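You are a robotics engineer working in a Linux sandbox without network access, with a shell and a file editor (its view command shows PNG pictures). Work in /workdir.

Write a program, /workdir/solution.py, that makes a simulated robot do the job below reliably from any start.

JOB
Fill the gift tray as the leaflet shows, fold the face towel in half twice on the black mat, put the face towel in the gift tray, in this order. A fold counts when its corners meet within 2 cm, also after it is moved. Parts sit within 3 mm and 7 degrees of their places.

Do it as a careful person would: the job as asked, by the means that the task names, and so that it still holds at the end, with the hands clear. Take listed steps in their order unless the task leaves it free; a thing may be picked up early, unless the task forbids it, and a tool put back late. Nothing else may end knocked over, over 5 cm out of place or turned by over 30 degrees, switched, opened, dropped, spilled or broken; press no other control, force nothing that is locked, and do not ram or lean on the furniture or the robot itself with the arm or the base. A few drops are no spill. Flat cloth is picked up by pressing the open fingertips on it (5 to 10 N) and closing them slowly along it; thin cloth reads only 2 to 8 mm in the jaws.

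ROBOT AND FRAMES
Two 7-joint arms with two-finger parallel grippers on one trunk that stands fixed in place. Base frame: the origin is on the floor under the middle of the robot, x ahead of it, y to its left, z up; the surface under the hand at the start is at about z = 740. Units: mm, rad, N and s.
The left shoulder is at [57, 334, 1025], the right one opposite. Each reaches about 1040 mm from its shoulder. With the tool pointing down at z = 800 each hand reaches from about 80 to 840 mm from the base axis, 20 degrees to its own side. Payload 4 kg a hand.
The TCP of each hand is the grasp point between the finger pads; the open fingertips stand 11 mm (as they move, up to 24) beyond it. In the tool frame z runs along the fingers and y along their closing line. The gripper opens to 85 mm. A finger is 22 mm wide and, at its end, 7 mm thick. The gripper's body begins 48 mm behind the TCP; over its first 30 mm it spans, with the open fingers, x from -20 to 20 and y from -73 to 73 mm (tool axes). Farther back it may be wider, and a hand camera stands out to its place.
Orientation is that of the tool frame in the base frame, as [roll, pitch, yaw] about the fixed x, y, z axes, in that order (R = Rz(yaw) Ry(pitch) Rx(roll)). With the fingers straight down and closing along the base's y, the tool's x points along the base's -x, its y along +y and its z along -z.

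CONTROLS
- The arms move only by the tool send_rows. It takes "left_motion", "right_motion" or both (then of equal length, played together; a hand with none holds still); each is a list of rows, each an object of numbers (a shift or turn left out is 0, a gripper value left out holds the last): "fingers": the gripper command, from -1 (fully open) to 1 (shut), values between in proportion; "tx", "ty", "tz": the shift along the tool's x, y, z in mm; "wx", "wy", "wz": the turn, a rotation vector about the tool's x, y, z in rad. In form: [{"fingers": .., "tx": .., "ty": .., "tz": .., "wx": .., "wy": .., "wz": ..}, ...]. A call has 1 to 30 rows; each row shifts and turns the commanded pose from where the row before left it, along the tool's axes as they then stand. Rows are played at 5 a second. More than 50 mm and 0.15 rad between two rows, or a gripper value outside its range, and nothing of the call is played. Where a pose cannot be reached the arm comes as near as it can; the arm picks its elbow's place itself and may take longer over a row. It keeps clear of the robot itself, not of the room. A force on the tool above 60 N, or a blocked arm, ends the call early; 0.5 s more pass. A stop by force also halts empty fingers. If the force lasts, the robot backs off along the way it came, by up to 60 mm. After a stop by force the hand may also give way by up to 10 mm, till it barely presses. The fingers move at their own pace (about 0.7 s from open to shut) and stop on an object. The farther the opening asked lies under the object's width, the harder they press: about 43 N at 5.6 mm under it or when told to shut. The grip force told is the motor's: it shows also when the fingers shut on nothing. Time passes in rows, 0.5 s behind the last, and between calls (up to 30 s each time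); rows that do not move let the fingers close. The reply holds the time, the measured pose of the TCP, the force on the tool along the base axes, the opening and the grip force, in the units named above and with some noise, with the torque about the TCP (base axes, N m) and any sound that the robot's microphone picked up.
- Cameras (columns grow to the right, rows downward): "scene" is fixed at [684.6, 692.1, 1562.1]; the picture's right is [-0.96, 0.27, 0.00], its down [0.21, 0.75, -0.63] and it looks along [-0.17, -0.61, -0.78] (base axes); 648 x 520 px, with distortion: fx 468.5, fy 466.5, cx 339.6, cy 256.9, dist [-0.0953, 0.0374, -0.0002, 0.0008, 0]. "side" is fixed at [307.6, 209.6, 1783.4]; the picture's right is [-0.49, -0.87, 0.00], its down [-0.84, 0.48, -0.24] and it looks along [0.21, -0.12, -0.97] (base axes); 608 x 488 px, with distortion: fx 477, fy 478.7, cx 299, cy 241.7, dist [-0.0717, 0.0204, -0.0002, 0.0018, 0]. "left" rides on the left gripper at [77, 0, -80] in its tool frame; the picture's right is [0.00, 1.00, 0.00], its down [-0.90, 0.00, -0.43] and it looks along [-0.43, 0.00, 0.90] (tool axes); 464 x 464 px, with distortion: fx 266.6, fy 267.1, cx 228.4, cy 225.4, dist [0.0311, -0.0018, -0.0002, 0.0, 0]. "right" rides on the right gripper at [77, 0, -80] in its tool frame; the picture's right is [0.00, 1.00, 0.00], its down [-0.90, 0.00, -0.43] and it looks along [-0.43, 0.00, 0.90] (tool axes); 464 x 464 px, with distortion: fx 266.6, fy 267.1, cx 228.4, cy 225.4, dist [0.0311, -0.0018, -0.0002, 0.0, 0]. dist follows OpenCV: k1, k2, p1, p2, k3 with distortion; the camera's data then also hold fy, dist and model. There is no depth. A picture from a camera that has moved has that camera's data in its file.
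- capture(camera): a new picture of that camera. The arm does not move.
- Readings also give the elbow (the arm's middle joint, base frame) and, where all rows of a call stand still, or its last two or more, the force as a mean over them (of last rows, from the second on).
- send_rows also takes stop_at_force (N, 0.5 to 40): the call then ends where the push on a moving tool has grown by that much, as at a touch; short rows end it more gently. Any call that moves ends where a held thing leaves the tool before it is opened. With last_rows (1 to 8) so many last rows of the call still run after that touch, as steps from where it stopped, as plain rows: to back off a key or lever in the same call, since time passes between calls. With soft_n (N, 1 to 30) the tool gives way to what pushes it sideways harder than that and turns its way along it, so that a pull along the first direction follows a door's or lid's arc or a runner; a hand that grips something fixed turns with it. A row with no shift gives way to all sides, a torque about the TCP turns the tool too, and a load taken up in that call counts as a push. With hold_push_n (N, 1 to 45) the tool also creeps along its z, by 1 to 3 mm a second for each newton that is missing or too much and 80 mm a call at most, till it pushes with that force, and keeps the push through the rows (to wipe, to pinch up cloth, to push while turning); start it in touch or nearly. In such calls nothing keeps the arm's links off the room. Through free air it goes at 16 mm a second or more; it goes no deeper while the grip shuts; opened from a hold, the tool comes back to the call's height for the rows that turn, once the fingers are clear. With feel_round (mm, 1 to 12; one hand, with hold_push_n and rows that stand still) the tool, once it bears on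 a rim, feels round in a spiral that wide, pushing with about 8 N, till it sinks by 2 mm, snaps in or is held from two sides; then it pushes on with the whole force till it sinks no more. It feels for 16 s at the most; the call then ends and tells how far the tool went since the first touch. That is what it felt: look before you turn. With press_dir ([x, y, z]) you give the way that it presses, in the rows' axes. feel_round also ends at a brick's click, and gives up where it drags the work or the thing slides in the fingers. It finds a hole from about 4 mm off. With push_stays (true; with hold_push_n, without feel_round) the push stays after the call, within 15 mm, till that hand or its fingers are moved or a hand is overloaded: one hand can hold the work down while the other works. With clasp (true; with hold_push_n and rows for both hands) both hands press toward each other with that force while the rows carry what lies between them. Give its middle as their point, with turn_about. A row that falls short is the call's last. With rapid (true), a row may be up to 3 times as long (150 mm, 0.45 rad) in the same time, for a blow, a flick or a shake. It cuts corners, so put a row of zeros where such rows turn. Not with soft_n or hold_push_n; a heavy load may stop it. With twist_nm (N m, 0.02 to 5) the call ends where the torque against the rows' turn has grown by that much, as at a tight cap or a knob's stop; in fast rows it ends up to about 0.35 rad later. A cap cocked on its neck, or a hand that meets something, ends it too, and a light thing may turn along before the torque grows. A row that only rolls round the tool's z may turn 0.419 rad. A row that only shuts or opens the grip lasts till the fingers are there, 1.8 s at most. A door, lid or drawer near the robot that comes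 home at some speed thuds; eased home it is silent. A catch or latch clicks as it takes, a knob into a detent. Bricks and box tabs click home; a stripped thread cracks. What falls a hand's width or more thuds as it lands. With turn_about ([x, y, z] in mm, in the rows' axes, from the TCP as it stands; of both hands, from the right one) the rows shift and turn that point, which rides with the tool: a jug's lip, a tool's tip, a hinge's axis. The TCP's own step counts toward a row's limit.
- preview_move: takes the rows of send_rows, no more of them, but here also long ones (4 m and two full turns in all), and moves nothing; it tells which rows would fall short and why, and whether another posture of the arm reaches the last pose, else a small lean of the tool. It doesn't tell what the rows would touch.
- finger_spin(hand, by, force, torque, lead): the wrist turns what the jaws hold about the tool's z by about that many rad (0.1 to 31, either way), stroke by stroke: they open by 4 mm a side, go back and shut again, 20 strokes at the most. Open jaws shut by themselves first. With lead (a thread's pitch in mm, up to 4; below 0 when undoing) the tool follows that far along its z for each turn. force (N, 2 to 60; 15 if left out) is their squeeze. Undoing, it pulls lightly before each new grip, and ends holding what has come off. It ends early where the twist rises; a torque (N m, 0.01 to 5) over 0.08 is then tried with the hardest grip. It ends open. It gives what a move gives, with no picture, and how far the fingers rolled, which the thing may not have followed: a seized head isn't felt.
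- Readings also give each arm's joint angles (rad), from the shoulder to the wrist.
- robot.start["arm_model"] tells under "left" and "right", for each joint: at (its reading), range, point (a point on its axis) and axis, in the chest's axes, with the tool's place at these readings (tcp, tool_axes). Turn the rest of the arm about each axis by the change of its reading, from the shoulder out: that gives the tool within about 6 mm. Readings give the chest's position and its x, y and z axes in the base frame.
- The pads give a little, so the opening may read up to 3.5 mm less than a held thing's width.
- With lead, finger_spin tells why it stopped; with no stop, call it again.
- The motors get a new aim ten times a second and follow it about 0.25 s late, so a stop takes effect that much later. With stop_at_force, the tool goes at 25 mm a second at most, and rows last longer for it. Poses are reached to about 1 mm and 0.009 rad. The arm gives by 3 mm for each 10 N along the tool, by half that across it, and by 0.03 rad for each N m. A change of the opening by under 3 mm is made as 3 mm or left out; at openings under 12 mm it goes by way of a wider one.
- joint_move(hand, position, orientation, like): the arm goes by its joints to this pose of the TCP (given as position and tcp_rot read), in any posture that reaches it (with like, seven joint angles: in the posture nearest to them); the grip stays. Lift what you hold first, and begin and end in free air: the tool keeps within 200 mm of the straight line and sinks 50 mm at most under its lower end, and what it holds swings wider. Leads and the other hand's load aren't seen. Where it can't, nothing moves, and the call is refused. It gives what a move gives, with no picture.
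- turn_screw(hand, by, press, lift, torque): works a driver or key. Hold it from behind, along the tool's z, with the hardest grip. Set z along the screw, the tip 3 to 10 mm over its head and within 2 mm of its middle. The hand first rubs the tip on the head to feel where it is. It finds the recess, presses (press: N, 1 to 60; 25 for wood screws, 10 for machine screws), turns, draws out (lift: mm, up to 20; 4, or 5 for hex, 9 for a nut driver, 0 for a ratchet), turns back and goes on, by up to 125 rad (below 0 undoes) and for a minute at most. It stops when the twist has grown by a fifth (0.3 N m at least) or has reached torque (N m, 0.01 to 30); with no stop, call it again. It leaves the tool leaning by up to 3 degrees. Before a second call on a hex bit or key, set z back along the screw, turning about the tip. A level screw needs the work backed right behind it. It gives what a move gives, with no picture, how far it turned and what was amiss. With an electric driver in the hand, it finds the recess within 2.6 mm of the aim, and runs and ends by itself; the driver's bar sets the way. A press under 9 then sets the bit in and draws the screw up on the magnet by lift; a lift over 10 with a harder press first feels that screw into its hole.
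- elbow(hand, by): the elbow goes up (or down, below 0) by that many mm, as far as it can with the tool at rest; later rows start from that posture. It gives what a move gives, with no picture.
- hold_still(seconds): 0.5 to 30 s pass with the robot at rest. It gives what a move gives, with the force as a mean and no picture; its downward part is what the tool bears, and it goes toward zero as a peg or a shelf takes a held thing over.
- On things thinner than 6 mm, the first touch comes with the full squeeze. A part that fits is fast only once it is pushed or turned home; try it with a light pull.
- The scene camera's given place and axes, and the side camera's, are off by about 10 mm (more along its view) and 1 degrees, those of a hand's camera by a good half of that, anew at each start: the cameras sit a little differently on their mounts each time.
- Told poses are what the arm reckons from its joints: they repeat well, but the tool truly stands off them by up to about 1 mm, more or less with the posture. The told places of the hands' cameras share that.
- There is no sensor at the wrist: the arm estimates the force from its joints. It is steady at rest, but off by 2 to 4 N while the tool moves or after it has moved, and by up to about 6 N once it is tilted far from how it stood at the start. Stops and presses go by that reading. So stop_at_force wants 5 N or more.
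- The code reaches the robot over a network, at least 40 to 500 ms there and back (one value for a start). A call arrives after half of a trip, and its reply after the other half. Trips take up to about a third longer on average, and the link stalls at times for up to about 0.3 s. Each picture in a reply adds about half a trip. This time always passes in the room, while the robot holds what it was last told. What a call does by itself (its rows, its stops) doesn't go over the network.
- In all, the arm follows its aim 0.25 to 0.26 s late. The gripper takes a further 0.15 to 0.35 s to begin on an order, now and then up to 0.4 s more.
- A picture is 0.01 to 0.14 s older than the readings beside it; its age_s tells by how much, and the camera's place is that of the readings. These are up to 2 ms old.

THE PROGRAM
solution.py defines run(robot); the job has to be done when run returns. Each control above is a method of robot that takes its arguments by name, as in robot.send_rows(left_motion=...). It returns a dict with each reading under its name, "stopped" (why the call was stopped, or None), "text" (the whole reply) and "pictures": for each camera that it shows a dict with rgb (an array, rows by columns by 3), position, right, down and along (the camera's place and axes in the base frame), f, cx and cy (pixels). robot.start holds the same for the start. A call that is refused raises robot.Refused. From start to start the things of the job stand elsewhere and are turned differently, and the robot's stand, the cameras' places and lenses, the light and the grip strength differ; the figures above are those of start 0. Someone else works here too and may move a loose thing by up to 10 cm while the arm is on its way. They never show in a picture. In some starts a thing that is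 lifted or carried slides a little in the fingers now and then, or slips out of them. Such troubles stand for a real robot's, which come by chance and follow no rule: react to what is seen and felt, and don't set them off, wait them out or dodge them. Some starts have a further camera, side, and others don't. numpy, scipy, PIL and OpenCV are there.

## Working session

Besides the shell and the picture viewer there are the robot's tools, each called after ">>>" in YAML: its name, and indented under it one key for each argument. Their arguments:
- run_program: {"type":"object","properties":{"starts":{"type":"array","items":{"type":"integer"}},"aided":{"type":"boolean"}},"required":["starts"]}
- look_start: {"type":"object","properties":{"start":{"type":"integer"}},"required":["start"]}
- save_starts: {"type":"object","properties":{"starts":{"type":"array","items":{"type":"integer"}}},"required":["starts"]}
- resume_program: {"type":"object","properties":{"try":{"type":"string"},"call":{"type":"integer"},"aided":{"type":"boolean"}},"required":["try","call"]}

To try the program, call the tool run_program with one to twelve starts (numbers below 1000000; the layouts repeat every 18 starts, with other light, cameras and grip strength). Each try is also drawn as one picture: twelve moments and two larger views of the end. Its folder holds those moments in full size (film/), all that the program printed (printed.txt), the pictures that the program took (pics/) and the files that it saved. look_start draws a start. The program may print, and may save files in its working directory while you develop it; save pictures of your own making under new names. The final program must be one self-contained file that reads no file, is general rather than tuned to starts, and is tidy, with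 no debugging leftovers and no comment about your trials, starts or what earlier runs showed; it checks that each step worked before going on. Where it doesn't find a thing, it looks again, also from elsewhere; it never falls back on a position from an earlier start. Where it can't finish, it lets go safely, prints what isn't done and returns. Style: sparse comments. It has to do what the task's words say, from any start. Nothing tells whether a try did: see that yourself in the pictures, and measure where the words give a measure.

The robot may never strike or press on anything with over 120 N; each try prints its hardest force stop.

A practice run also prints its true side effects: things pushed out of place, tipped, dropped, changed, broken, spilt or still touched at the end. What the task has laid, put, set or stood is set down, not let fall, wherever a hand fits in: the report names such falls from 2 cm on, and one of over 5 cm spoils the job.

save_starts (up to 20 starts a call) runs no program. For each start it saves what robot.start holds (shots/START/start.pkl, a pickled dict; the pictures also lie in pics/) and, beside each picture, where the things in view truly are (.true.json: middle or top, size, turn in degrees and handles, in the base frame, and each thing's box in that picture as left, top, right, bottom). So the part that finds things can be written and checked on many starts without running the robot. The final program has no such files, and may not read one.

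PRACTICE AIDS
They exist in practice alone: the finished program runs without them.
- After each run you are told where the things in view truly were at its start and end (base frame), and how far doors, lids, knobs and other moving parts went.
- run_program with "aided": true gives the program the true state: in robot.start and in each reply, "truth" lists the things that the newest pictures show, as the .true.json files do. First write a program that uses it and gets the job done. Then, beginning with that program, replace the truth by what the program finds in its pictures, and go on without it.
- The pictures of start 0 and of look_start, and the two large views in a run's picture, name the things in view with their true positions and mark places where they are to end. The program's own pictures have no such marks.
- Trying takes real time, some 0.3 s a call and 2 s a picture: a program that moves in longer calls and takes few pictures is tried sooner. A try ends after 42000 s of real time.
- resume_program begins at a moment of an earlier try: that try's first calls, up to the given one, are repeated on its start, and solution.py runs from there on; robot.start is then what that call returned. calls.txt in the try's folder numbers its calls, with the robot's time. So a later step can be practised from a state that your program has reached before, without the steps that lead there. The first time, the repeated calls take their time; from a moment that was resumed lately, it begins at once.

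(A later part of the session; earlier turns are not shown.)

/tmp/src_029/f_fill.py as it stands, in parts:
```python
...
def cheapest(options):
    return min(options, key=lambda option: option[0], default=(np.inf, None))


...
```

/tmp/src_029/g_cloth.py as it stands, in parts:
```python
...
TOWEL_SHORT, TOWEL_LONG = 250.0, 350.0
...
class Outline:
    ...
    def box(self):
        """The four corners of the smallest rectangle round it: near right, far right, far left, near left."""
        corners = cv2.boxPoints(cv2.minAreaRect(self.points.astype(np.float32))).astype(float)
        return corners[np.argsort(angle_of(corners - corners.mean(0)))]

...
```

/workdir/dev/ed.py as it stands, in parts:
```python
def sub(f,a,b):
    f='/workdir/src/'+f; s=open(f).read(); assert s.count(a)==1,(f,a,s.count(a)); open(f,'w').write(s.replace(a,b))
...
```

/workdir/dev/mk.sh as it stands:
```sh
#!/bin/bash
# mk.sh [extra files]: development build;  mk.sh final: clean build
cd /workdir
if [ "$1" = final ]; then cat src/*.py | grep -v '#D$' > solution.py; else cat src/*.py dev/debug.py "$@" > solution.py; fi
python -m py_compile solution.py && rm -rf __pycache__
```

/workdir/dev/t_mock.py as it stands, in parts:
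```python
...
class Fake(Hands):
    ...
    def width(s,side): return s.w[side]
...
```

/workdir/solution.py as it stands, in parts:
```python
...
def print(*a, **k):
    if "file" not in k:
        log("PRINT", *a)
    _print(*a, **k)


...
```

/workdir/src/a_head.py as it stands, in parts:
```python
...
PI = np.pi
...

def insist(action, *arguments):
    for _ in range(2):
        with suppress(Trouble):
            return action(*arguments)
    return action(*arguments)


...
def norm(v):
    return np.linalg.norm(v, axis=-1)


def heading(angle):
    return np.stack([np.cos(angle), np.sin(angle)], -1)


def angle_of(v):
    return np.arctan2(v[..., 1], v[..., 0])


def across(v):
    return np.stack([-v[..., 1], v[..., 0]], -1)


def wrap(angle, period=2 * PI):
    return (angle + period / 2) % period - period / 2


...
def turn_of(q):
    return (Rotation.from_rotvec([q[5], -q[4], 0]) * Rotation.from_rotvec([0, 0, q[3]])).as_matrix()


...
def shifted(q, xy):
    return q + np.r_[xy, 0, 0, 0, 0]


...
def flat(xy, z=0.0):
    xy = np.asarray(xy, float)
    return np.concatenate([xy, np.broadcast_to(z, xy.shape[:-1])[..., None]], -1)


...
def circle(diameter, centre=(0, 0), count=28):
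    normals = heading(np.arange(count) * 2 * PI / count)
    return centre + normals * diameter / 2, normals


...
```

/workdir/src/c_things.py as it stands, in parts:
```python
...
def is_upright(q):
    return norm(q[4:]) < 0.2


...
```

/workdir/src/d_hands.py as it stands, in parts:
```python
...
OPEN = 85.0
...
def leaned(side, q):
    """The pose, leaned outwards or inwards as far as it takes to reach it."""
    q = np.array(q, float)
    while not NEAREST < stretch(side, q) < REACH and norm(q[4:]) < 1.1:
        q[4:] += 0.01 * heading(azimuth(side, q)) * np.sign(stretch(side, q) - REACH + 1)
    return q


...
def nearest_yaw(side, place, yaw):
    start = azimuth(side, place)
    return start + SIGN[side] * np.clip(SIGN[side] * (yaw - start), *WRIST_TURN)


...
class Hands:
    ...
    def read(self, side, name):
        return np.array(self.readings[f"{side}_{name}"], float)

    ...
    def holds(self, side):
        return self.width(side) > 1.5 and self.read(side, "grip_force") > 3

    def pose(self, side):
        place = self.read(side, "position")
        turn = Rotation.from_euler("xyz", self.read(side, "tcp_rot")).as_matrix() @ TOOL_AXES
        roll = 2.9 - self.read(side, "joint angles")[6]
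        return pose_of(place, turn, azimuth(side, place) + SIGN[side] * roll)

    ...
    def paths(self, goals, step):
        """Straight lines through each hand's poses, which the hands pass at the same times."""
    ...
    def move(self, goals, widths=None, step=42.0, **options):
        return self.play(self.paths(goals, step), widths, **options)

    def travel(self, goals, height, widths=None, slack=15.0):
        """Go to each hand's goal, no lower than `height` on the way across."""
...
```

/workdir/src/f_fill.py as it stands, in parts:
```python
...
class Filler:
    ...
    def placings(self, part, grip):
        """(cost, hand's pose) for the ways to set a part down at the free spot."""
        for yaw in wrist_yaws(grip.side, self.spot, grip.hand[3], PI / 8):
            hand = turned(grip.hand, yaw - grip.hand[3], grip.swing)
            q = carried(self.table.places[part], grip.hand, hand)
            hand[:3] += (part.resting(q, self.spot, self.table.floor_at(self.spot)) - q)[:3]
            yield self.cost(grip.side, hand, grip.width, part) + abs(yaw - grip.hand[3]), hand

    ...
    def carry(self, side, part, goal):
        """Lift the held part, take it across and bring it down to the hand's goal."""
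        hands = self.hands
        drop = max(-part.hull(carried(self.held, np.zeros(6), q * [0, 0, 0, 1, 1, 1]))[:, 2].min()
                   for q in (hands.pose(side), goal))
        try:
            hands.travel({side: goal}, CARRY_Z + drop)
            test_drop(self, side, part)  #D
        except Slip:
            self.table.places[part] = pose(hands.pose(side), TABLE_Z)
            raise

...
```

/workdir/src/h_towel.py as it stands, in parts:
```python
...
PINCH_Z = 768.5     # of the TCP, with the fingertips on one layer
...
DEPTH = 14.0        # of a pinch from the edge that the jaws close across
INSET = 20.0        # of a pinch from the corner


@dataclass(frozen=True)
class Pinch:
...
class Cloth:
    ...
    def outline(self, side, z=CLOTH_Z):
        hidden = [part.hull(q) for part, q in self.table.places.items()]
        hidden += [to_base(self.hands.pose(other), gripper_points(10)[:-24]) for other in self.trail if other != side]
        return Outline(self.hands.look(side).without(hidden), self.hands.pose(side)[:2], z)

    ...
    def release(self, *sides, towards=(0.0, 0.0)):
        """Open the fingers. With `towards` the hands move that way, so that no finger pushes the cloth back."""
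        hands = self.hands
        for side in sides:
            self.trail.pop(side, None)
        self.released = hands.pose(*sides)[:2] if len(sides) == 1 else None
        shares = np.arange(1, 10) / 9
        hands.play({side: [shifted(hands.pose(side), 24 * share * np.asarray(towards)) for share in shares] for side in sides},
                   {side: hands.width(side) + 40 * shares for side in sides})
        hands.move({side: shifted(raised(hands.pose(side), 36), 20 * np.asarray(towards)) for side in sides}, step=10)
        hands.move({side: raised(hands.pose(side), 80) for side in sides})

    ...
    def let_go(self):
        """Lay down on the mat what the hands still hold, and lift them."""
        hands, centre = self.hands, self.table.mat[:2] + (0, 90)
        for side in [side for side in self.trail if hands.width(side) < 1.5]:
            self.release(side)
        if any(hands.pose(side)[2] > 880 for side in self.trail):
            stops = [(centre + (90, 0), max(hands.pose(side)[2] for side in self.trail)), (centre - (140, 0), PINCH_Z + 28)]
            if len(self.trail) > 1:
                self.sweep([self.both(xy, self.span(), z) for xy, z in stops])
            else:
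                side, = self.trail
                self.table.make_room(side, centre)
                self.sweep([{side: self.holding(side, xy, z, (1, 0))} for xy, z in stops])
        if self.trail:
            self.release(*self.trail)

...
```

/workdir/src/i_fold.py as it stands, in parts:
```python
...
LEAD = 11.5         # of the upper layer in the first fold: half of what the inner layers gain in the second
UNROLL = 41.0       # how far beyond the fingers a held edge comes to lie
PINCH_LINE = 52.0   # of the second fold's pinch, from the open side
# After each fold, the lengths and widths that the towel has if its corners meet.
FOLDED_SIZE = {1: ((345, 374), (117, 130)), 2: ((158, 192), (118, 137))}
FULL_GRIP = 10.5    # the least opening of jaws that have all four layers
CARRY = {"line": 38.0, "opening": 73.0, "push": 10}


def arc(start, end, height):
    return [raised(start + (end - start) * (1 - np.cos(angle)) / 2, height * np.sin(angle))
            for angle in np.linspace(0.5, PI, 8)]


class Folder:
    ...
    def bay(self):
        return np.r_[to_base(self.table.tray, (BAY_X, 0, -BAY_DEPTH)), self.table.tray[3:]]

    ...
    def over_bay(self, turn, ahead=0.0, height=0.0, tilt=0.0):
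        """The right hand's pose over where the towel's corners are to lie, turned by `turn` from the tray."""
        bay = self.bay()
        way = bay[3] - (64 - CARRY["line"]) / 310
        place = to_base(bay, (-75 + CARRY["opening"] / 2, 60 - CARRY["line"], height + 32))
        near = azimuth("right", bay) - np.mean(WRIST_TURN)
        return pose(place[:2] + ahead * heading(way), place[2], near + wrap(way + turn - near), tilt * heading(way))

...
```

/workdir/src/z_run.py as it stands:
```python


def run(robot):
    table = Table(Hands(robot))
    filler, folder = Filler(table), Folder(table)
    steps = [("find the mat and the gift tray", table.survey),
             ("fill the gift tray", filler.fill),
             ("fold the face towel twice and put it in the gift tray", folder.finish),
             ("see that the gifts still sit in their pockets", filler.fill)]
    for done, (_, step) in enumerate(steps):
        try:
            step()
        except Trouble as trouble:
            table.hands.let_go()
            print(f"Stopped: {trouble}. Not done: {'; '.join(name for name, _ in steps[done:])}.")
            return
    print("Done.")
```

```bash
cd /workdir && cat src/c_things.py; awk 'length>120{print FILENAME":"FNR": "length}' src/*.py | wc -l; cat src/*.py | grep -v '#D$' | awk 'length>120' 
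```

```text
# ---------------------------------------------------------------- things

@dataclass(frozen=True)
class Part:
    """A gift. Its frame has the origin in the middle of its foot and z along its height."""
    name: str
    profile: tuple      # (height, radius) from foot to top
    tint: tuple         # hue from, hue to, least saturation
    coloured: tuple     # heights between which it has that tint
    faint: float        # how much of the tint shows below them
    hold_from: float    # height of the fingertips on it
    pocket_y: float
    pocket: tuple       # diameter, or length and width
    box: tuple = None   # length and width, if it is not round
    label: tuple = ()   # (height, weight): light and dark bands of its print, if only that tells top from foot

    @property
    def height(self):
        return self.profile[-1][0]

    @property
    def radius(self):
        return max(r for _, r in self.profile)

    def gap(self, q, points):
        """Distance of points from its surface."""
        local = to_local(q, points)
        if self.box:
            side = box_gap(np.zeros(6), self.box, local[..., :2])
        else:
            side = norm(local[..., :2]) - self.radius
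        ends = np.abs(local[..., 2] - self.height / 2) - self.height / 2
        return np.hypot(np.maximum(side, 0), np.maximum(ends, 0)) + np.minimum(np.maximum(side, ends), 0)

    def section(self, z):
        if self.box:
            return rectangle(self.box, step=7, inset=2)
        return circle(2 * np.interp(z, *np.transpose(self.profile)), count=20)

    def hull(self, q):
        return to_base(q, np.vstack([flat(self.section(z)[0], z) for z, _ in self.profile]))

    def middle(self, q):
        return to_base(q, (0, 0, self.height / 2))

    def resting(self, q, xy, floor):
        """q moved so that the part's middle is over xy and it touches the floor."""
        return q + np.r_[xy - self.middle(q)[:2], floor - self.hull(q)[:, 2].min(), 0, 0, 0]

    def stances(self, tilts):
        """Poses at the origin for each way in which it can be turned with one of these tilts."""
        for tilt in tilts:
            if self.box:
                period = {0: PI, PI / 2: PI / 2}.get(tilt, 2 * PI)
                yaws = np.arange(0, period, PI / 8) if tilt <= PI / 2 else []
            else:
                yaws = np.arange(0, 2 * PI, PI / 8) if 0 < tilt < PI else [0.0]
            for yaw in yaws:
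                yield pose((0, 0), 0, yaw, tilt * across(heading(yaw)))

    def twins(self, q):
        """q and the other poses in which only its label would look different."""
        for angle in np.arange(0.001, 2 * PI, PI / 2 if self.box else PI):
            turn = turn_of(q) @ Rotation.from_rotvec((0, angle, 0)).as_matrix()
            yield pose_of(self.middle(q) - turn[:, 2] * self.height / 2, turn)

    def skin(self):
        """Points of its surface, their normals, and how much of its tint they have."""
        points, normals = [], []
        for z in np.arange(3, self.height, 5.5):
            xy, normal = self.section(z)
            points.append(flat(xy, z))
            normals.append(flat(normal))
        for (z, up), share in product(((0, -1), (self.height, 1)), (0.25, 0.5, 0.7, 0.88)):
            xy = self.section(z)[0] * share
            points.append(flat(xy, z))
            normals.append(flat(xy * 0, up))
        points = np.vstack(points)
        tinted = np.where(points[:, 2] < self.coloured[0], self.faint, points[:, 2] <= self.coloured[1])
        return points, np.vstack(normals), tinted

    def silhouette(self, view, q):
        """Points, tangents and outward directions of its contour in a view."""
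        eye = to_local(q, view.eye)
        up = np.array([0.0, 0.0, 1.0])
        pieces, rings = [], []
        for z, radius in self.profile:
            xy, normal = rectangle(self.box, step=4, inset=0.5) if self.box else circle(2 * radius, count=36)
            rings.append(flat(xy, z))
            pieces.append((rings[-1], flat(across(normal)), flat(normal)))
        for (z0, r0), (z1, r1) in zip(self.profile, self.profile[1:]):
            share = np.linspace(0.1, 0.9, int((z1 - z0) / 3) + 1)[:, None]
            if self.box:
                feet = [np.multiply(self.box, signs) / 2 for signs in product((1, -1), repeat=2)]
            else:
                graze = np.arccos(min(r0 / max(norm(eye[:2]), 1e-3), 1))
                feet = [r0 * heading(angle_of(eye) + side * graze) for side in (1, -1)]
            for foot in feet:
                low, high = np.r_[foot, z0], np.r_[foot * r1 / r0, z1]
                line = low + share * (high - low)
                pieces.append((line, line * 0 + unit(high - low), line * 0 + flat(unit(foot))))
        points, tangents, outward = (np.vstack(column) for column in zip(*pieces))
        outward = outward + 0.3 * up * np.sign(points[:, 2:] - self.height / 2)
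        outward = unit(np.cross(tangents, points - eye)) * np.sign(
            np.sum(np.cross(tangents, points - eye) * outward, 1))[:, None]
        filled = np.zeros(4 * np.array(view.val.shape), np.uint8)
        for pair in zip(rings, rings[1:]):
            corners = np.round(4 * view.project(to_base(q, np.vstack(pair)))).astype(np.int32)
            cv2.fillConvexPoly(filled, cv2.convexHull(corners), 1)
        free = sample(filled, 4 * view.project(to_base(q, points + 0.7 * outward))) == 0
        return points[free], tangents[free], outward[free]


PARTS = (
    Part("face cream jar", ((0, 21), (32, 21), (33, 21.5), (43, 21.4)), (255, 320, 0.15), (32, 44), 0,
         25, 66.7, (42.8,)),
    Part("lip balm", ((0, 8.9), (66.3, 8.9)), (335, 373, 0.25), (48, 67), 0.3,
         33, 22.4, (18.7,), label=((10, 0.5), (21, -1), (45, 1), (56, -0.5))),
    Part("wrapped soap", ((0, 25), (50, 25)), (85, 155, 0.12), (0, 50), 0,
         27, -8.45, (51.1, 21.6), box=(50, 20), label=((20, -4), (29, 8), (38.5, -4))),
    Part("roll-on perfume", ((0, 11), (56, 11), (57, 10.6), (79.5, 10.6)), (214, 250, 0.22), (44, 56), 0.2,
         38, -39.8, (22.8,)),
    Part("serum bottle", ((0, 14), (49, 14), (57, 9), (70, 8.7), (71, 5.5), (86, 5)), (8, 44, 0.45), (42, 70), 0.1,
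         28, -74.65, (28.8,)),
)


def match_scores(views, part, q, shifts):
    """How well the part's colour fits at q moved by each of the shifts; NaN where no view shows it."""
    points, normals, coloured = part.skin()
    turn = turn_of(q)
    total, weights = np.zeros(len(shifts)), np.zeros(len(shifts))
    for view in views:
        placed = to_base(q, points)
        facing = np.maximum(np.sum(normals @ turn.T * unit(view.eye - placed), 1) - 0.1, 0)
        shown = facing > 0
        if not view.sees(placed[shown]).any():
            continue
        rim, _, outward = part.silhouette(view, q)
        around = to_base(q, rim + 4.5 * outward)[::2]
        uv = view.project(np.vstack([placed[shown], around]) + flat(shifts)[:, None])
        tint, clear = sample(view.tint(*part.tint), uv), sample(view.clear, uv)
        count, inner = shown.sum(), facing[shown] * coloured[shown]
        bare = facing[shown] * (coloured[shown] == 0)
        mean = [np.sum(tint[:, span] * clear[:, span] * w, 1) / (np.sum(clear[:, span] * w, 1) + least)
                for span, w, least in ((np.s_[:count], inner, 1), (np.s_[:count], bare, 10), (np.s_[count:], 1, 1))]
        weight = band(clear[:, :count].mean(1), 0.7, 9, 0.4) * inner.sum() ** 2 / norm(view.eye - q[:3])
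        total += weight * (mean[0] - 0.4 * mean[1] - 1.2 * mean[2])
        weights += weight
    return np.where(weights > 0, total / np.maximum(weights, 1e-9), np.nan)


def label_score(views, part, q):
    """How well the print on a part agrees with this pose."""
    total, weights = 0.0, 0.1
    for view, (z, lightness) in product(views, part.label):
        xy, normals = part.section(z)
        points = to_base(q, flat(xy, z))
        facing = np.maximum(normals @ unit(to_local(q, view.eye))[:2] - 0.1, 0) * view.sees(part.middle(q))
        total += lightness * facing @ np.log(sample(view.rgb[..., 1], view.project(points)) + 0.1)
        weights += facing.sum() / len(part.label)
    return total / weights


def best_shift(views, part, q, reach, step):
    steps = np.arange(-reach, reach + 0.1, step)
    shifts = np.array(list(product(steps, steps)))
    scores = np.nan_to_num(match_scores(views, part, q, shifts), nan=-1)
    return scores.max(), q + np.r_[shifts[scores.argmax()], 0, 0, 0, 0]


def blob_places(views, part):
    """Rough places of the patches of a part's colour that are about its size."""
    places = []
    for view in views:
        mask = ((view.tint(*part.tint) > 0.4) & (view.clear > 0)).astype(np.uint8)
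        _, _, stats, centres = cv2.connectedComponentsWithStats(
            cv2.morphologyEx(mask, cv2.MORPH_CLOSE, np.ones((3, 3))))
        for area, centre in zip(stats[1:, cv2.CC_STAT_AREA], centres[1:]):
            place = view.on_plane(centre, TABLE_Z + np.mean(part.coloured))[0]
            size = area * ((place - view.eye) @ view.axes[2] / view.lens[0, 0]) ** 2
            if area > 3 and 0.015 < size / (2 * part.radius * part.height) < 2.2:
                places.append((size, place[:2]))
    kept = []
    for _, xy in sorted(places, key=lambda item: -item[0]):
        if all(norm(xy - other) > 12 for other in kept):
            kept.append(xy)
    return kept


def is_upright(q):
    return norm(q[4:]) < 0.2


def fit_part(views, part, q, spread=None, rims_only=False):
    """The pose refined by the part's edges, and the share of them that is seen."""
    def outline(view, at):
        points, tangents, outward = part.silhouette(view, at)
        used = (tangents[:, 2] == 0) & (points[:, 2] > 0) | (not rims_only)
        yield view.rgb, points[used], tangents[used], outward[used]

    if spread is None:
        spread = (5, 5, 0.01, 0.2, 1e-4, 1e-4) if is_upright(q) else (5, 5, 4, 0.15, 0.15, 0.15)
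    return fit_outline(views, outline, q, np.multiply(spread, (1, 1, 1, 1 if part.box else 1e-4, 1, 1)), (4, 2.5, 2))


def rated_fit(views, part, q):
    """(score, pose) of a part that may be turned in any way, fitted from q."""
    for _ in range(2):
        q, share = fit_part(views, part, q, (5, 5, 5, 0.2, 0.2, 0.2))
    return (best_shift(views, part, q, 0, 1)[0] + 2 * share) / 3, q


def nudges(part, q):
    """Poses near q: slid along the part, lifted, and turned about its middle."""
    middle, axis = np.r_[part.middle(q), 0, 0, 0], turn_of(q)[:, 2]
    for sense in (1, -1):
        for change in (np.r_[8 * axis, 0, 0, 0], (0, 0, 5, 0, 0, 0), (0, 0, 0, 0.2, 0, 0),
                       np.r_[0, 0, 0, 0, 0.25 * unit(axis[:2])]):
            yield carried(q, middle, middle + np.multiply(change, sense))


def find_mat(views):
    grid = Grid((150, -450), (950, 550), 5)
    val, seen = grid.plan(views, lambda view: view.val / np.percentile(view.val[view.clear > 0], 85), MAT_Z)
    sat, _ = grid.plan(views, lambda view: view.sat, MAT_Z)
    likeness = np.clip((0.6 - val) / 0.12, -1, 1) * seen * (sat < 0.25)
    score, xy, yaw = find_rectangle(grid, likeness.astype(np.float32), MAT_SIZE, np.arange(-0.3, 0.31, 0.05))
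    return pose(xy, MAT_Z, yaw) if score > 0.4 else None


def mat_outline(view, q):
    points, normals = rectangle(MAT_SIZE, step=8)
    bare = np.max([sample(view.sat, view.project(to_base(q, flat(points + normals * out)))) for out in (-12, 12)], 0)
    points, normals = points[bare < 0.2], normals[bare < 0.2]
    yield view.val, flat(points), flat(across(normals)), flat(normals)


def tray_top(mat, tray):
    """The height of the tray's top, which is a little more where it stands partly on the mat."""
    rim = to_base(tray, flat(rectangle(TRAY_SIZE, step=20)[0]))[:, :2]
    return TABLE_Z + TRAY_HEIGHT + 1.5 * (box_gap(mat, MAT_SIZE, rim) < 0).any()


def tray_outline(filled):
    """The tray's edges for fit_outline, without the pockets of the parts in `filled`."""
    def outline(view, q):
        eye = to_local(q, view.eye)[:2]
        shapes = []
        for size, centre, image in ((TRAY_SIZE, (0, 0), view.rgb), (BAY_SIZE, (BAY_X, 0), view.val)):
            points, normals = rectangle(size, centre, step=10)
            far = np.sum((points - eye) * normals, 1) > 10
            shapes.append((image, points[far], normals[far]))
        for part in PARTS:
            centre = (POCKET_X, part.pocket_y)
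            if part not in filled:
                shapes.append((view.val, *(rectangle(part.pocket, centre, step=4) if part.box
                                           else circle(part.pocket[0], centre))))
        for image, points, normals in shapes:
            yield image, flat(points), flat(across(normals)), flat(normals)

    return outline


def find_tray(views, filled):
    grid = Grid((150, -750), (950, 300), 4)
    top = TABLE_Z + TRAY_HEIGHT
    wood, seen = grid.plan(views, lambda view: view.tint(20, 70, 0.17, 0.2) * band(view.sat, -9, 0.62, 0.1), top - 8)
    score, xy, yaw = find_rectangle(grid, ((2 * wood - 1) * seen).astype(np.float32), TRAY_SIZE,
                                    np.arange(0, PI, 0.05))
    if score < 0.5:
        return None
    fits = [fit_outline(views, tray_outline(filled), pose(xy, top + 1, yaw + flip),
                        (10, 10, 3, 0.05, 0.003, 0.003), (8, 5, 3, 2)) for flip in (0, PI)]
    return max(fits, key=lambda fit: fit[1])[0]
21
    return np.vstack([points] + [flat(circle(width, count=12)[0], z) for width, z in ((100, 85), (110, 130), (170, 180))])
            gaps = {side: leaned(side, poses[min(leg, len(poses) - 1)]) - paths[side][-1] for side, poses in stops.items()}
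            count = 1 + int(max(max(norm(gap[:3]) / step, (abs(gap[3]) + norm(gap[4:])) / 0.135) for gap in gaps.values()))
        self.hands.travel(goals, height, dict.fromkeys((side for side in goals if not self.hands.holds(side)), OPEN), 80)
            along = [q + np.r_[turn_of(q)[:, 2] * shift, 0, 0, 0] for shift in ([0] if is_upright(q) else range(-21, 22, 7))]
        ways = [(q[3] + PI / 2, PI, part.box[0]), (q[3], PI, part.box[1])] if part.box else [(0, PI / 12, 2 * part.radius)]
                    yield cost + cheapest(self.placings(part, grip))[0] + (90 if swing < 0.2 else 50 * bool(wrong)), grip
    return [Pinch(corner.place + INSET * ridge - sense * DEPTH * across(ridge), ridge) for sense, ridge in ridges.items()]
        q = pose(xy, z, nearest_yaw(side, xy, near + wrap(angle_of(np.asarray(inward, float)) - self.trail[side] - near)))
        hands.play({side: [shifted(hands.pose(side), 24 * share * np.asarray(towards)) for share in shares] for side in sides},
            stops = [(centre + (90, 0), max(hands.pose(side)[2] for side in self.trail)), (centre - (140, 0), PINCH_Z + 28)]
        pinches = [Pinch(xy, heading(angle), 56.0, 8) for xy in places + [outline.centre] for angle in (0, 0.8, 1.6, 2.4)]
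        cloth.move({side: arc(q, shifted(q, (UNROLL + 42 - TOWEL_SHORT) * back - LEAD * left), 78) for side, q in taut.items()}, 15)
        pinch = Pinch(corner + CARRY["line"] * back + (CARRY["opening"] / 2 - 8) * left, -back, CARRY["opening"], 4, 16.8 / CARRY["opening"] * left, CARRY["push"])
```

```bash
cd /workdir && cp -r src /tmp/src_before_tidy && cat > /tmp/e1.py <<'EOF'
exec(open('/workdir/dev/ed.py').read())
sub('d_hands.py','''    return np.vstack([points] + [flat(circle(width, count=12)[0], z) for width, z in ((100, 85), (110, 130), (170, 180))])''',
'''    wrist = [flat(circle(width, count=12)[0], z) for width, z in ((100, 85), (110, 130), (170, 180))]
    return np.vstack([points, *wrist])''')
sub('d_hands.py','''            gaps = {side: leaned(side, poses[min(leg, len(poses) - 1)]) - paths[side][-1] for side, poses in stops.items()}
            count = 1 + int(max(max(norm(gap[:3]) / step, (abs(gap[3]) + norm(gap[4:])) / 0.135) for gap in gaps.values()))
''','''            gaps = {side: leaned(side, stops[side][:leg + 1][-1]) - paths[side][-1] for side in stops}
            count = 1 + int(np.max([(norm(gap[:3]) / step, (abs(gap[3]) + norm(gap[4:])) / 0.135)
                                    for gap in gaps.values()]))
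''')
sub('e_room.py','''        self.hands.travel(goals, height, dict.fromkeys((side for side in goals if not self.hands.holds(side)), OPEN), 80)''',
'''        self.hands.travel(goals, height, {side: OPEN for side in goals if not self.hands.holds(side)}, 80)''')
sub('e_room.py','''            along = [q + np.r_[turn_of(q)[:, 2] * shift, 0, 0, 0] for shift in ([0] if is_upright(q) else range(-21, 22, 7))]
''','''            slides = [0] if is_upright(q) else range(-21, 22, 7)
            along = [q + np.r_[turn_of(q)[:, 2] * slide, 0, 0, 0] for slide in slides]
''')
sub('f_fill.py','''        ways = [(q[3] + PI / 2, PI, part.box[0]), (q[3], PI, part.box[1])] if part.box else [(0, PI / 12, 2 * part.radius)]
''','''        ways = [(0, PI / 12, 2 * part.radius)]
        if part.box:
            ways = [(q[3] + PI / 2, PI, part.box[0]), (q[3], PI, part.box[1])]
''')
sub('f_fill.py','''                    yield cost + cheapest(self.placings(part, grip))[0] + (90 if swing < 0.2 else 50 * bool(wrong)), grip
''','''                    detour = 90 if swing < 0.2 else 50 * bool(wrong)
                    yield cost + cheapest(self.placings(part, grip))[0] + detour, grip
''')
sub('h_towel.py','''    return [Pinch(corner.place + INSET * ridge - sense * DEPTH * across(ridge), ridge) for sense, ridge in ridges.items()]''',
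'''    return [Pinch(corner.place + INSET * ridge - sense * DEPTH * across(ridge), ridge)
            for sense, ridge in ridges.items()]''')
sub('h_towel.py','''        q = pose(xy, z, nearest_yaw(side, xy, near + wrap(angle_of(np.asarray(inward, float)) - self.trail[side] - near)))
''','''        yaw = near + wrap(angle_of(np.asarray(inward, float)) - self.trail[side] - near)
        q = pose(xy, z, nearest_yaw(side, xy, yaw))
''')
sub('h_towel.py','''        hands = self.hands
        for side in sides:
            self.trail.pop(side, None)''','''        hands, towards = self.hands, np.asarray(towards)
        for side in sides:
            self.trail.pop(side, None)''')
sub('h_towel.py','24 * share * np.asarray(towards))','24 * share * towards)')
sub('h_towel.py','20 * np.asarray(towards))','20 * towards)')
sub('h_towel.py','''        if any(hands.pose(side)[2] > 880 for side in self.trail):
            stops = [(centre + (90, 0), max(hands.pose(side)[2] for side in self.trail)), (centre - (140, 0), PINCH_Z + 28)]
''','''        height = max((hands.pose(side)[2] for side in self.trail), default=0)
        if height > 880:
            stops = [(centre + (90, 0), height), (centre - (140, 0), PINCH_Z + 28)]
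''')
sub('h_towel.py','''        pinches = [Pinch(xy, heading(angle), 56.0, 8) for xy in places + [outline.centre] for angle in (0, 0.8, 1.6, 2.4)]
''','''        pinches = [Pinch(xy, ridge, 56.0, 8)
                   for xy in places + [outline.centre] for ridge in heading(np.arange(4) * PI / 4)]
''')
sub('h_towel.py','CARRY["opening"]','STACK_OPENING')
sub('h_towel.py','''INSET = 20.0        # of a pinch from the corner
''','''INSET = 20.0        # of a pinch from the corner
STACK_OPENING = 73.0    # of jaws that gather all four layers
''')
sub('i_fold.py','''CARRY = {"line": 38.0, "opening": 73.0, "push": 10}
''','')
sub('i_fold.py','''# After each fold''','''STACK_LINE = 38.0   # of the pinch that carries the folded towel, from the open side
# After each fold''')
sub('i_fold.py','''        cloth.move({side: arc(q, shifted(q, (UNROLL + 42 - TOWEL_SHORT) * back - LEAD * left), 78) for side, q in taut.items()}, 15)
''','''        way = (UNROLL + 42 - TOWEL_SHORT) * back - LEAD * left
        cloth.move({side: arc(q, shifted(q, way), 78) for side, q in taut.items()}, 15)
''')
sub('i_fold.py','''        pinch = Pinch(corner + CARRY["line"] * back + (CARRY["opening"] / 2 - 8) * left, -back, CARRY["opening"], 4, 16.8 / CARRY["opening"] * left, CARRY["push"])
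''','''        place = corner + STACK_LINE * back + (STACK_OPENING / 2 - 8) * left
        pinch = Pinch(place, -back, STACK_OPENING, layers=4, tilt=0.23 * left, push=10)
''')
sub('i_fold.py','way = bay[3] - (64 - CARRY["line"]) / 310','way = bay[3] - 0.084')
sub('i_fold.py','(-75 + CARRY["opening"] / 2, 60 - CARRY["line"], height + 32)','(STACK_OPENING / 2 - 75, 60 - STACK_LINE, height + 32)')
EOF
python /tmp/e1.py; grep -n CARRY\\b src/*.py dev/*.py; cat dev/x_cycle.py; cat dev/ed.py
```

```text
src/i_fold.py:170:        log("   lifted", hands.width("right"), CARRY)  #D
dev/x_cycle.py:5:BASE = dict(CARRY)
dev/x_cycle.py:14:        CARRY.update(BASE | VARIANTS[(START + cycle) % len(VARIANTS)])

import os as _os
START = int(_os.getcwd().split("start")[-1]) if "start" in _os.getcwd() else 0
VARIANTS = [{"line": l, "opening": o, "push": p} for l, o, p in ((38, 73, 10), (31, 73, 10), (38, 81, 10))]
BASE = dict(CARRY)
CYCLES, CAP = 5, 1300


def _finish(self):
    self.table.refresh()
    self.table.cloth = np.zeros((0, 2))
    t0, cycle = _D["t"], 0
    while cycle < CYCLES and (_D["t"] < t0 + CAP or self.folds) and _D["t"] < t0 + CAP + 300:
        CARRY.update(BASE | VARIANTS[(START + cycle) % len(VARIANTS)])
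        try:
            if self.advance():
                log("DONE variant", (START + cycle) % len(VARIANTS))
                if cycle == 0:
                    self.table.check_pockets()
                    log("POCKETS", len(self.table.filled))
                cycle, self.folds = cycle + 1, 0
        except Trouble as trouble:
            print("face towel:", trouble)
            self.cloth.withdraw()


Folder.finish = _finish
_put = Folder.put_in_tray


def _put_in_tray(self, packet):
    _put(self, packet)
    if self.regripped:
        return
    hands, bay = self.hands, self.bay()
    corner = to_base(bay, (-80, 58, 0))[:2]
    for k, (turn, out, z) in enumerate(((-PI / 4, 25, 812), (3 * PI / 4, -50, 830))):
        near = azimuth("right", corner) - np.mean(WRIST_TURN)
        yaw = nearest_yaw("right", corner, near + wrap(bay[3] + turn - near))
        q = pose(corner - out * heading(yaw), z, yaw)
        while q[2] < OVER_Z and self.table.gap(to_base(leaned("right", q), gripper_points(OPEN))).min() < 8:
            q = raised(q, 5)
        hands.travel({"right": q}, OVER_Z, {"right": OPEN}, 80)
        hands.look("right")
        log("CLOSE", k, q)


Folder.put_in_tray = _put_in_tray
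def sub(f,a,b):
    f='/workdir/src/'+f; s=open(f).read(); assert s.count(a)==1,(f,a,s.count(a)); open(f,'w').write(s.replace(a,b))
def span(f,a,b,new):
    """replace from marker a up to (not including) marker b; b=None: to the end"""
    f='/workdir/src/'+f; s=open(f).read(); assert s.count(a)==1,(f,a,s.count(a)); i=s.index(a); j=len(s) if b is None else s.index(b,i+1)
    open(f,'w').write(s[:i]+new+s[j:])
```

```bash
cd /workdir && cat > /tmp/e2.py <<'EOF'
exec(open('/workdir/dev/ed.py').read())
sub('i_fold.py','hands.width("right"), CARRY)','hands.width("right"))')
sub('a_head.py','''def insist(''','''SETBACKS = (Trouble, ValueError, cv2.error)     # a picture that makes no sense can also upset the sums


def insist(''')
sub('i_fold.py','except Trouble as trouble:','except SETBACKS as trouble:')
sub('z_run.py','except Trouble as trouble:','except SETBACKS as trouble:')
sub('f_fill.py','''            except Trouble as trouble:
                print(f"{part.name}: {trouble}")
                patience''','''            except SETBACKS as trouble:
                print(f"{part.name}: {trouble}")
                patience''')
EOF
python /tmp/e2.py; dev/mk.sh final; awk 'length>120' solution.py; wc solution.py; python -m pyflakes solution.py 2>&1 | head; sed -n 1,30p dev/t_mock.py
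```

```text
  2075  11951 100270 solution.py
python3.13: No module named pyflakes
# kinematic dry run of the fold code with a drawn towel
exec(open('/workdir/dev/lab.py').read())
log_call=lambda *a:None; log_capture=lambda *a:None; towel_truth=lambda *a:""
class Fake(Hands):
    def __init__(s):
        s.q={"left":pose((450,300),1050),"right":pose((450,-300),1050,-0.3)}; s.w={k:85. for k in SIDES}; s.mount={k:np.zeros(6) for k in SIDES}; s.box=None
    def pose(s,side): return s.q[side].copy()
    def width(s,side): return s.w[side]
    def read(s,side,name): return np.array(20.)
    def play(s,paths,widths=None,slack=15,**o):
        for side,p in paths.items():
            rows=s.rows(side,p,(widths or {}).get(side))
            for r in rows: assert norm([r['tx'],r['ty'],r['tz']])<50 and norm([r['wx'],r['wy'],r['wz']])<0.15
            for q in p:
                roll=SIGN[side]*(q[3]-azimuth(side,q))
                if not -0.2<roll<5.8: print('ROLL',side,roll)
            s.q[side]=p[-1]
            if 'fingers' in rows[-1]: s.w[side]=max((1-rows[-1]['fingers'])*42.5,5)
        return 'stop_at_force' in o
    def look(s,side):
        q=s.q[side]; R=turn_of(q)@TOOL_AXES
        p=dict(position=q[:3]+R@[77,0,-80],right=R@[0,1,0],down=R@[-.9026,0,-.4305],along=R@[-.4305,0,.9026],f=266.,cx=230.,cy=230.,rgb=np.full((464,464,3),90,np.uint8))
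        v=View(p,np.zeros(6),85); c,size=s.box
        cv2.fillConvexPoly(p['rgb'],cv2.convexHull(v.project(to_base(c,flat(rectangle(size,inset=0)[0]))).round().astype(np.int32)),(220,205,90))
        return View(p,s.mount[side],s.w[side])
Table.find_tray_again=lambda s:None; Table.follow_tray=lambda *a,**k:True
for yaw in np.arange(-3,3.2,1.0):
    h=Fake(); t=Table(h); t.mat=pose((500,50),742); t.tray=pose((520,-300),770,yaw); t.filled=list(PARTS); t.places={p:t.pocket(p) for p in PARTS}
    f=Folder(t); f.folds,f.place=1,np.array([440.,80]); h.box=(pose((440,80),750),(128,360))
    f.advance(); h.box=(pose((440,10),758),(128,186)); f.advance(); f.advance()
```

```bash
cd /workdir && python dev/t_mock.py 2>&1 | tail -5; dev/mk.sh final; grep -n 'log(\|log_call\|test_drop\|_truth' solution.py
```

```text
   0.0    pressed [ 586.49 -331.7   765.     -4.94   -0.05    0.01] 5 20.0
   0.0 overview 23898.88 [[450, -355], [636, -381], [654, -253], [468, -227]] [<468,-228 @-52 f0.7>, <451,-354 @37 f0.7>, <635,-381 @127 f0.8>, <652,-254 @-143 f1.2>] 
   0.0 PACKET [187.87 129.5 ] 186.87 [128.07 128.77] 0.98 
   0.0    out of bay -20.83 [[94.0, 64.0], [-94.0, 64.0], [-94.0, -65.0], [94.0, -65.0]]
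3.0 True [ 591.48 -304.49 1010.     -0.05    0.      0.  ]
533:        total += lightness * facing @ np.log(sample(view.rgb[..., 1], view.project(points)) + 0.1)
1503:        shade = gaussian_filter1d(np.log(sample(self.view.rgb, uv).sum(-1) + 0.1), 1.5, axis=0)
```

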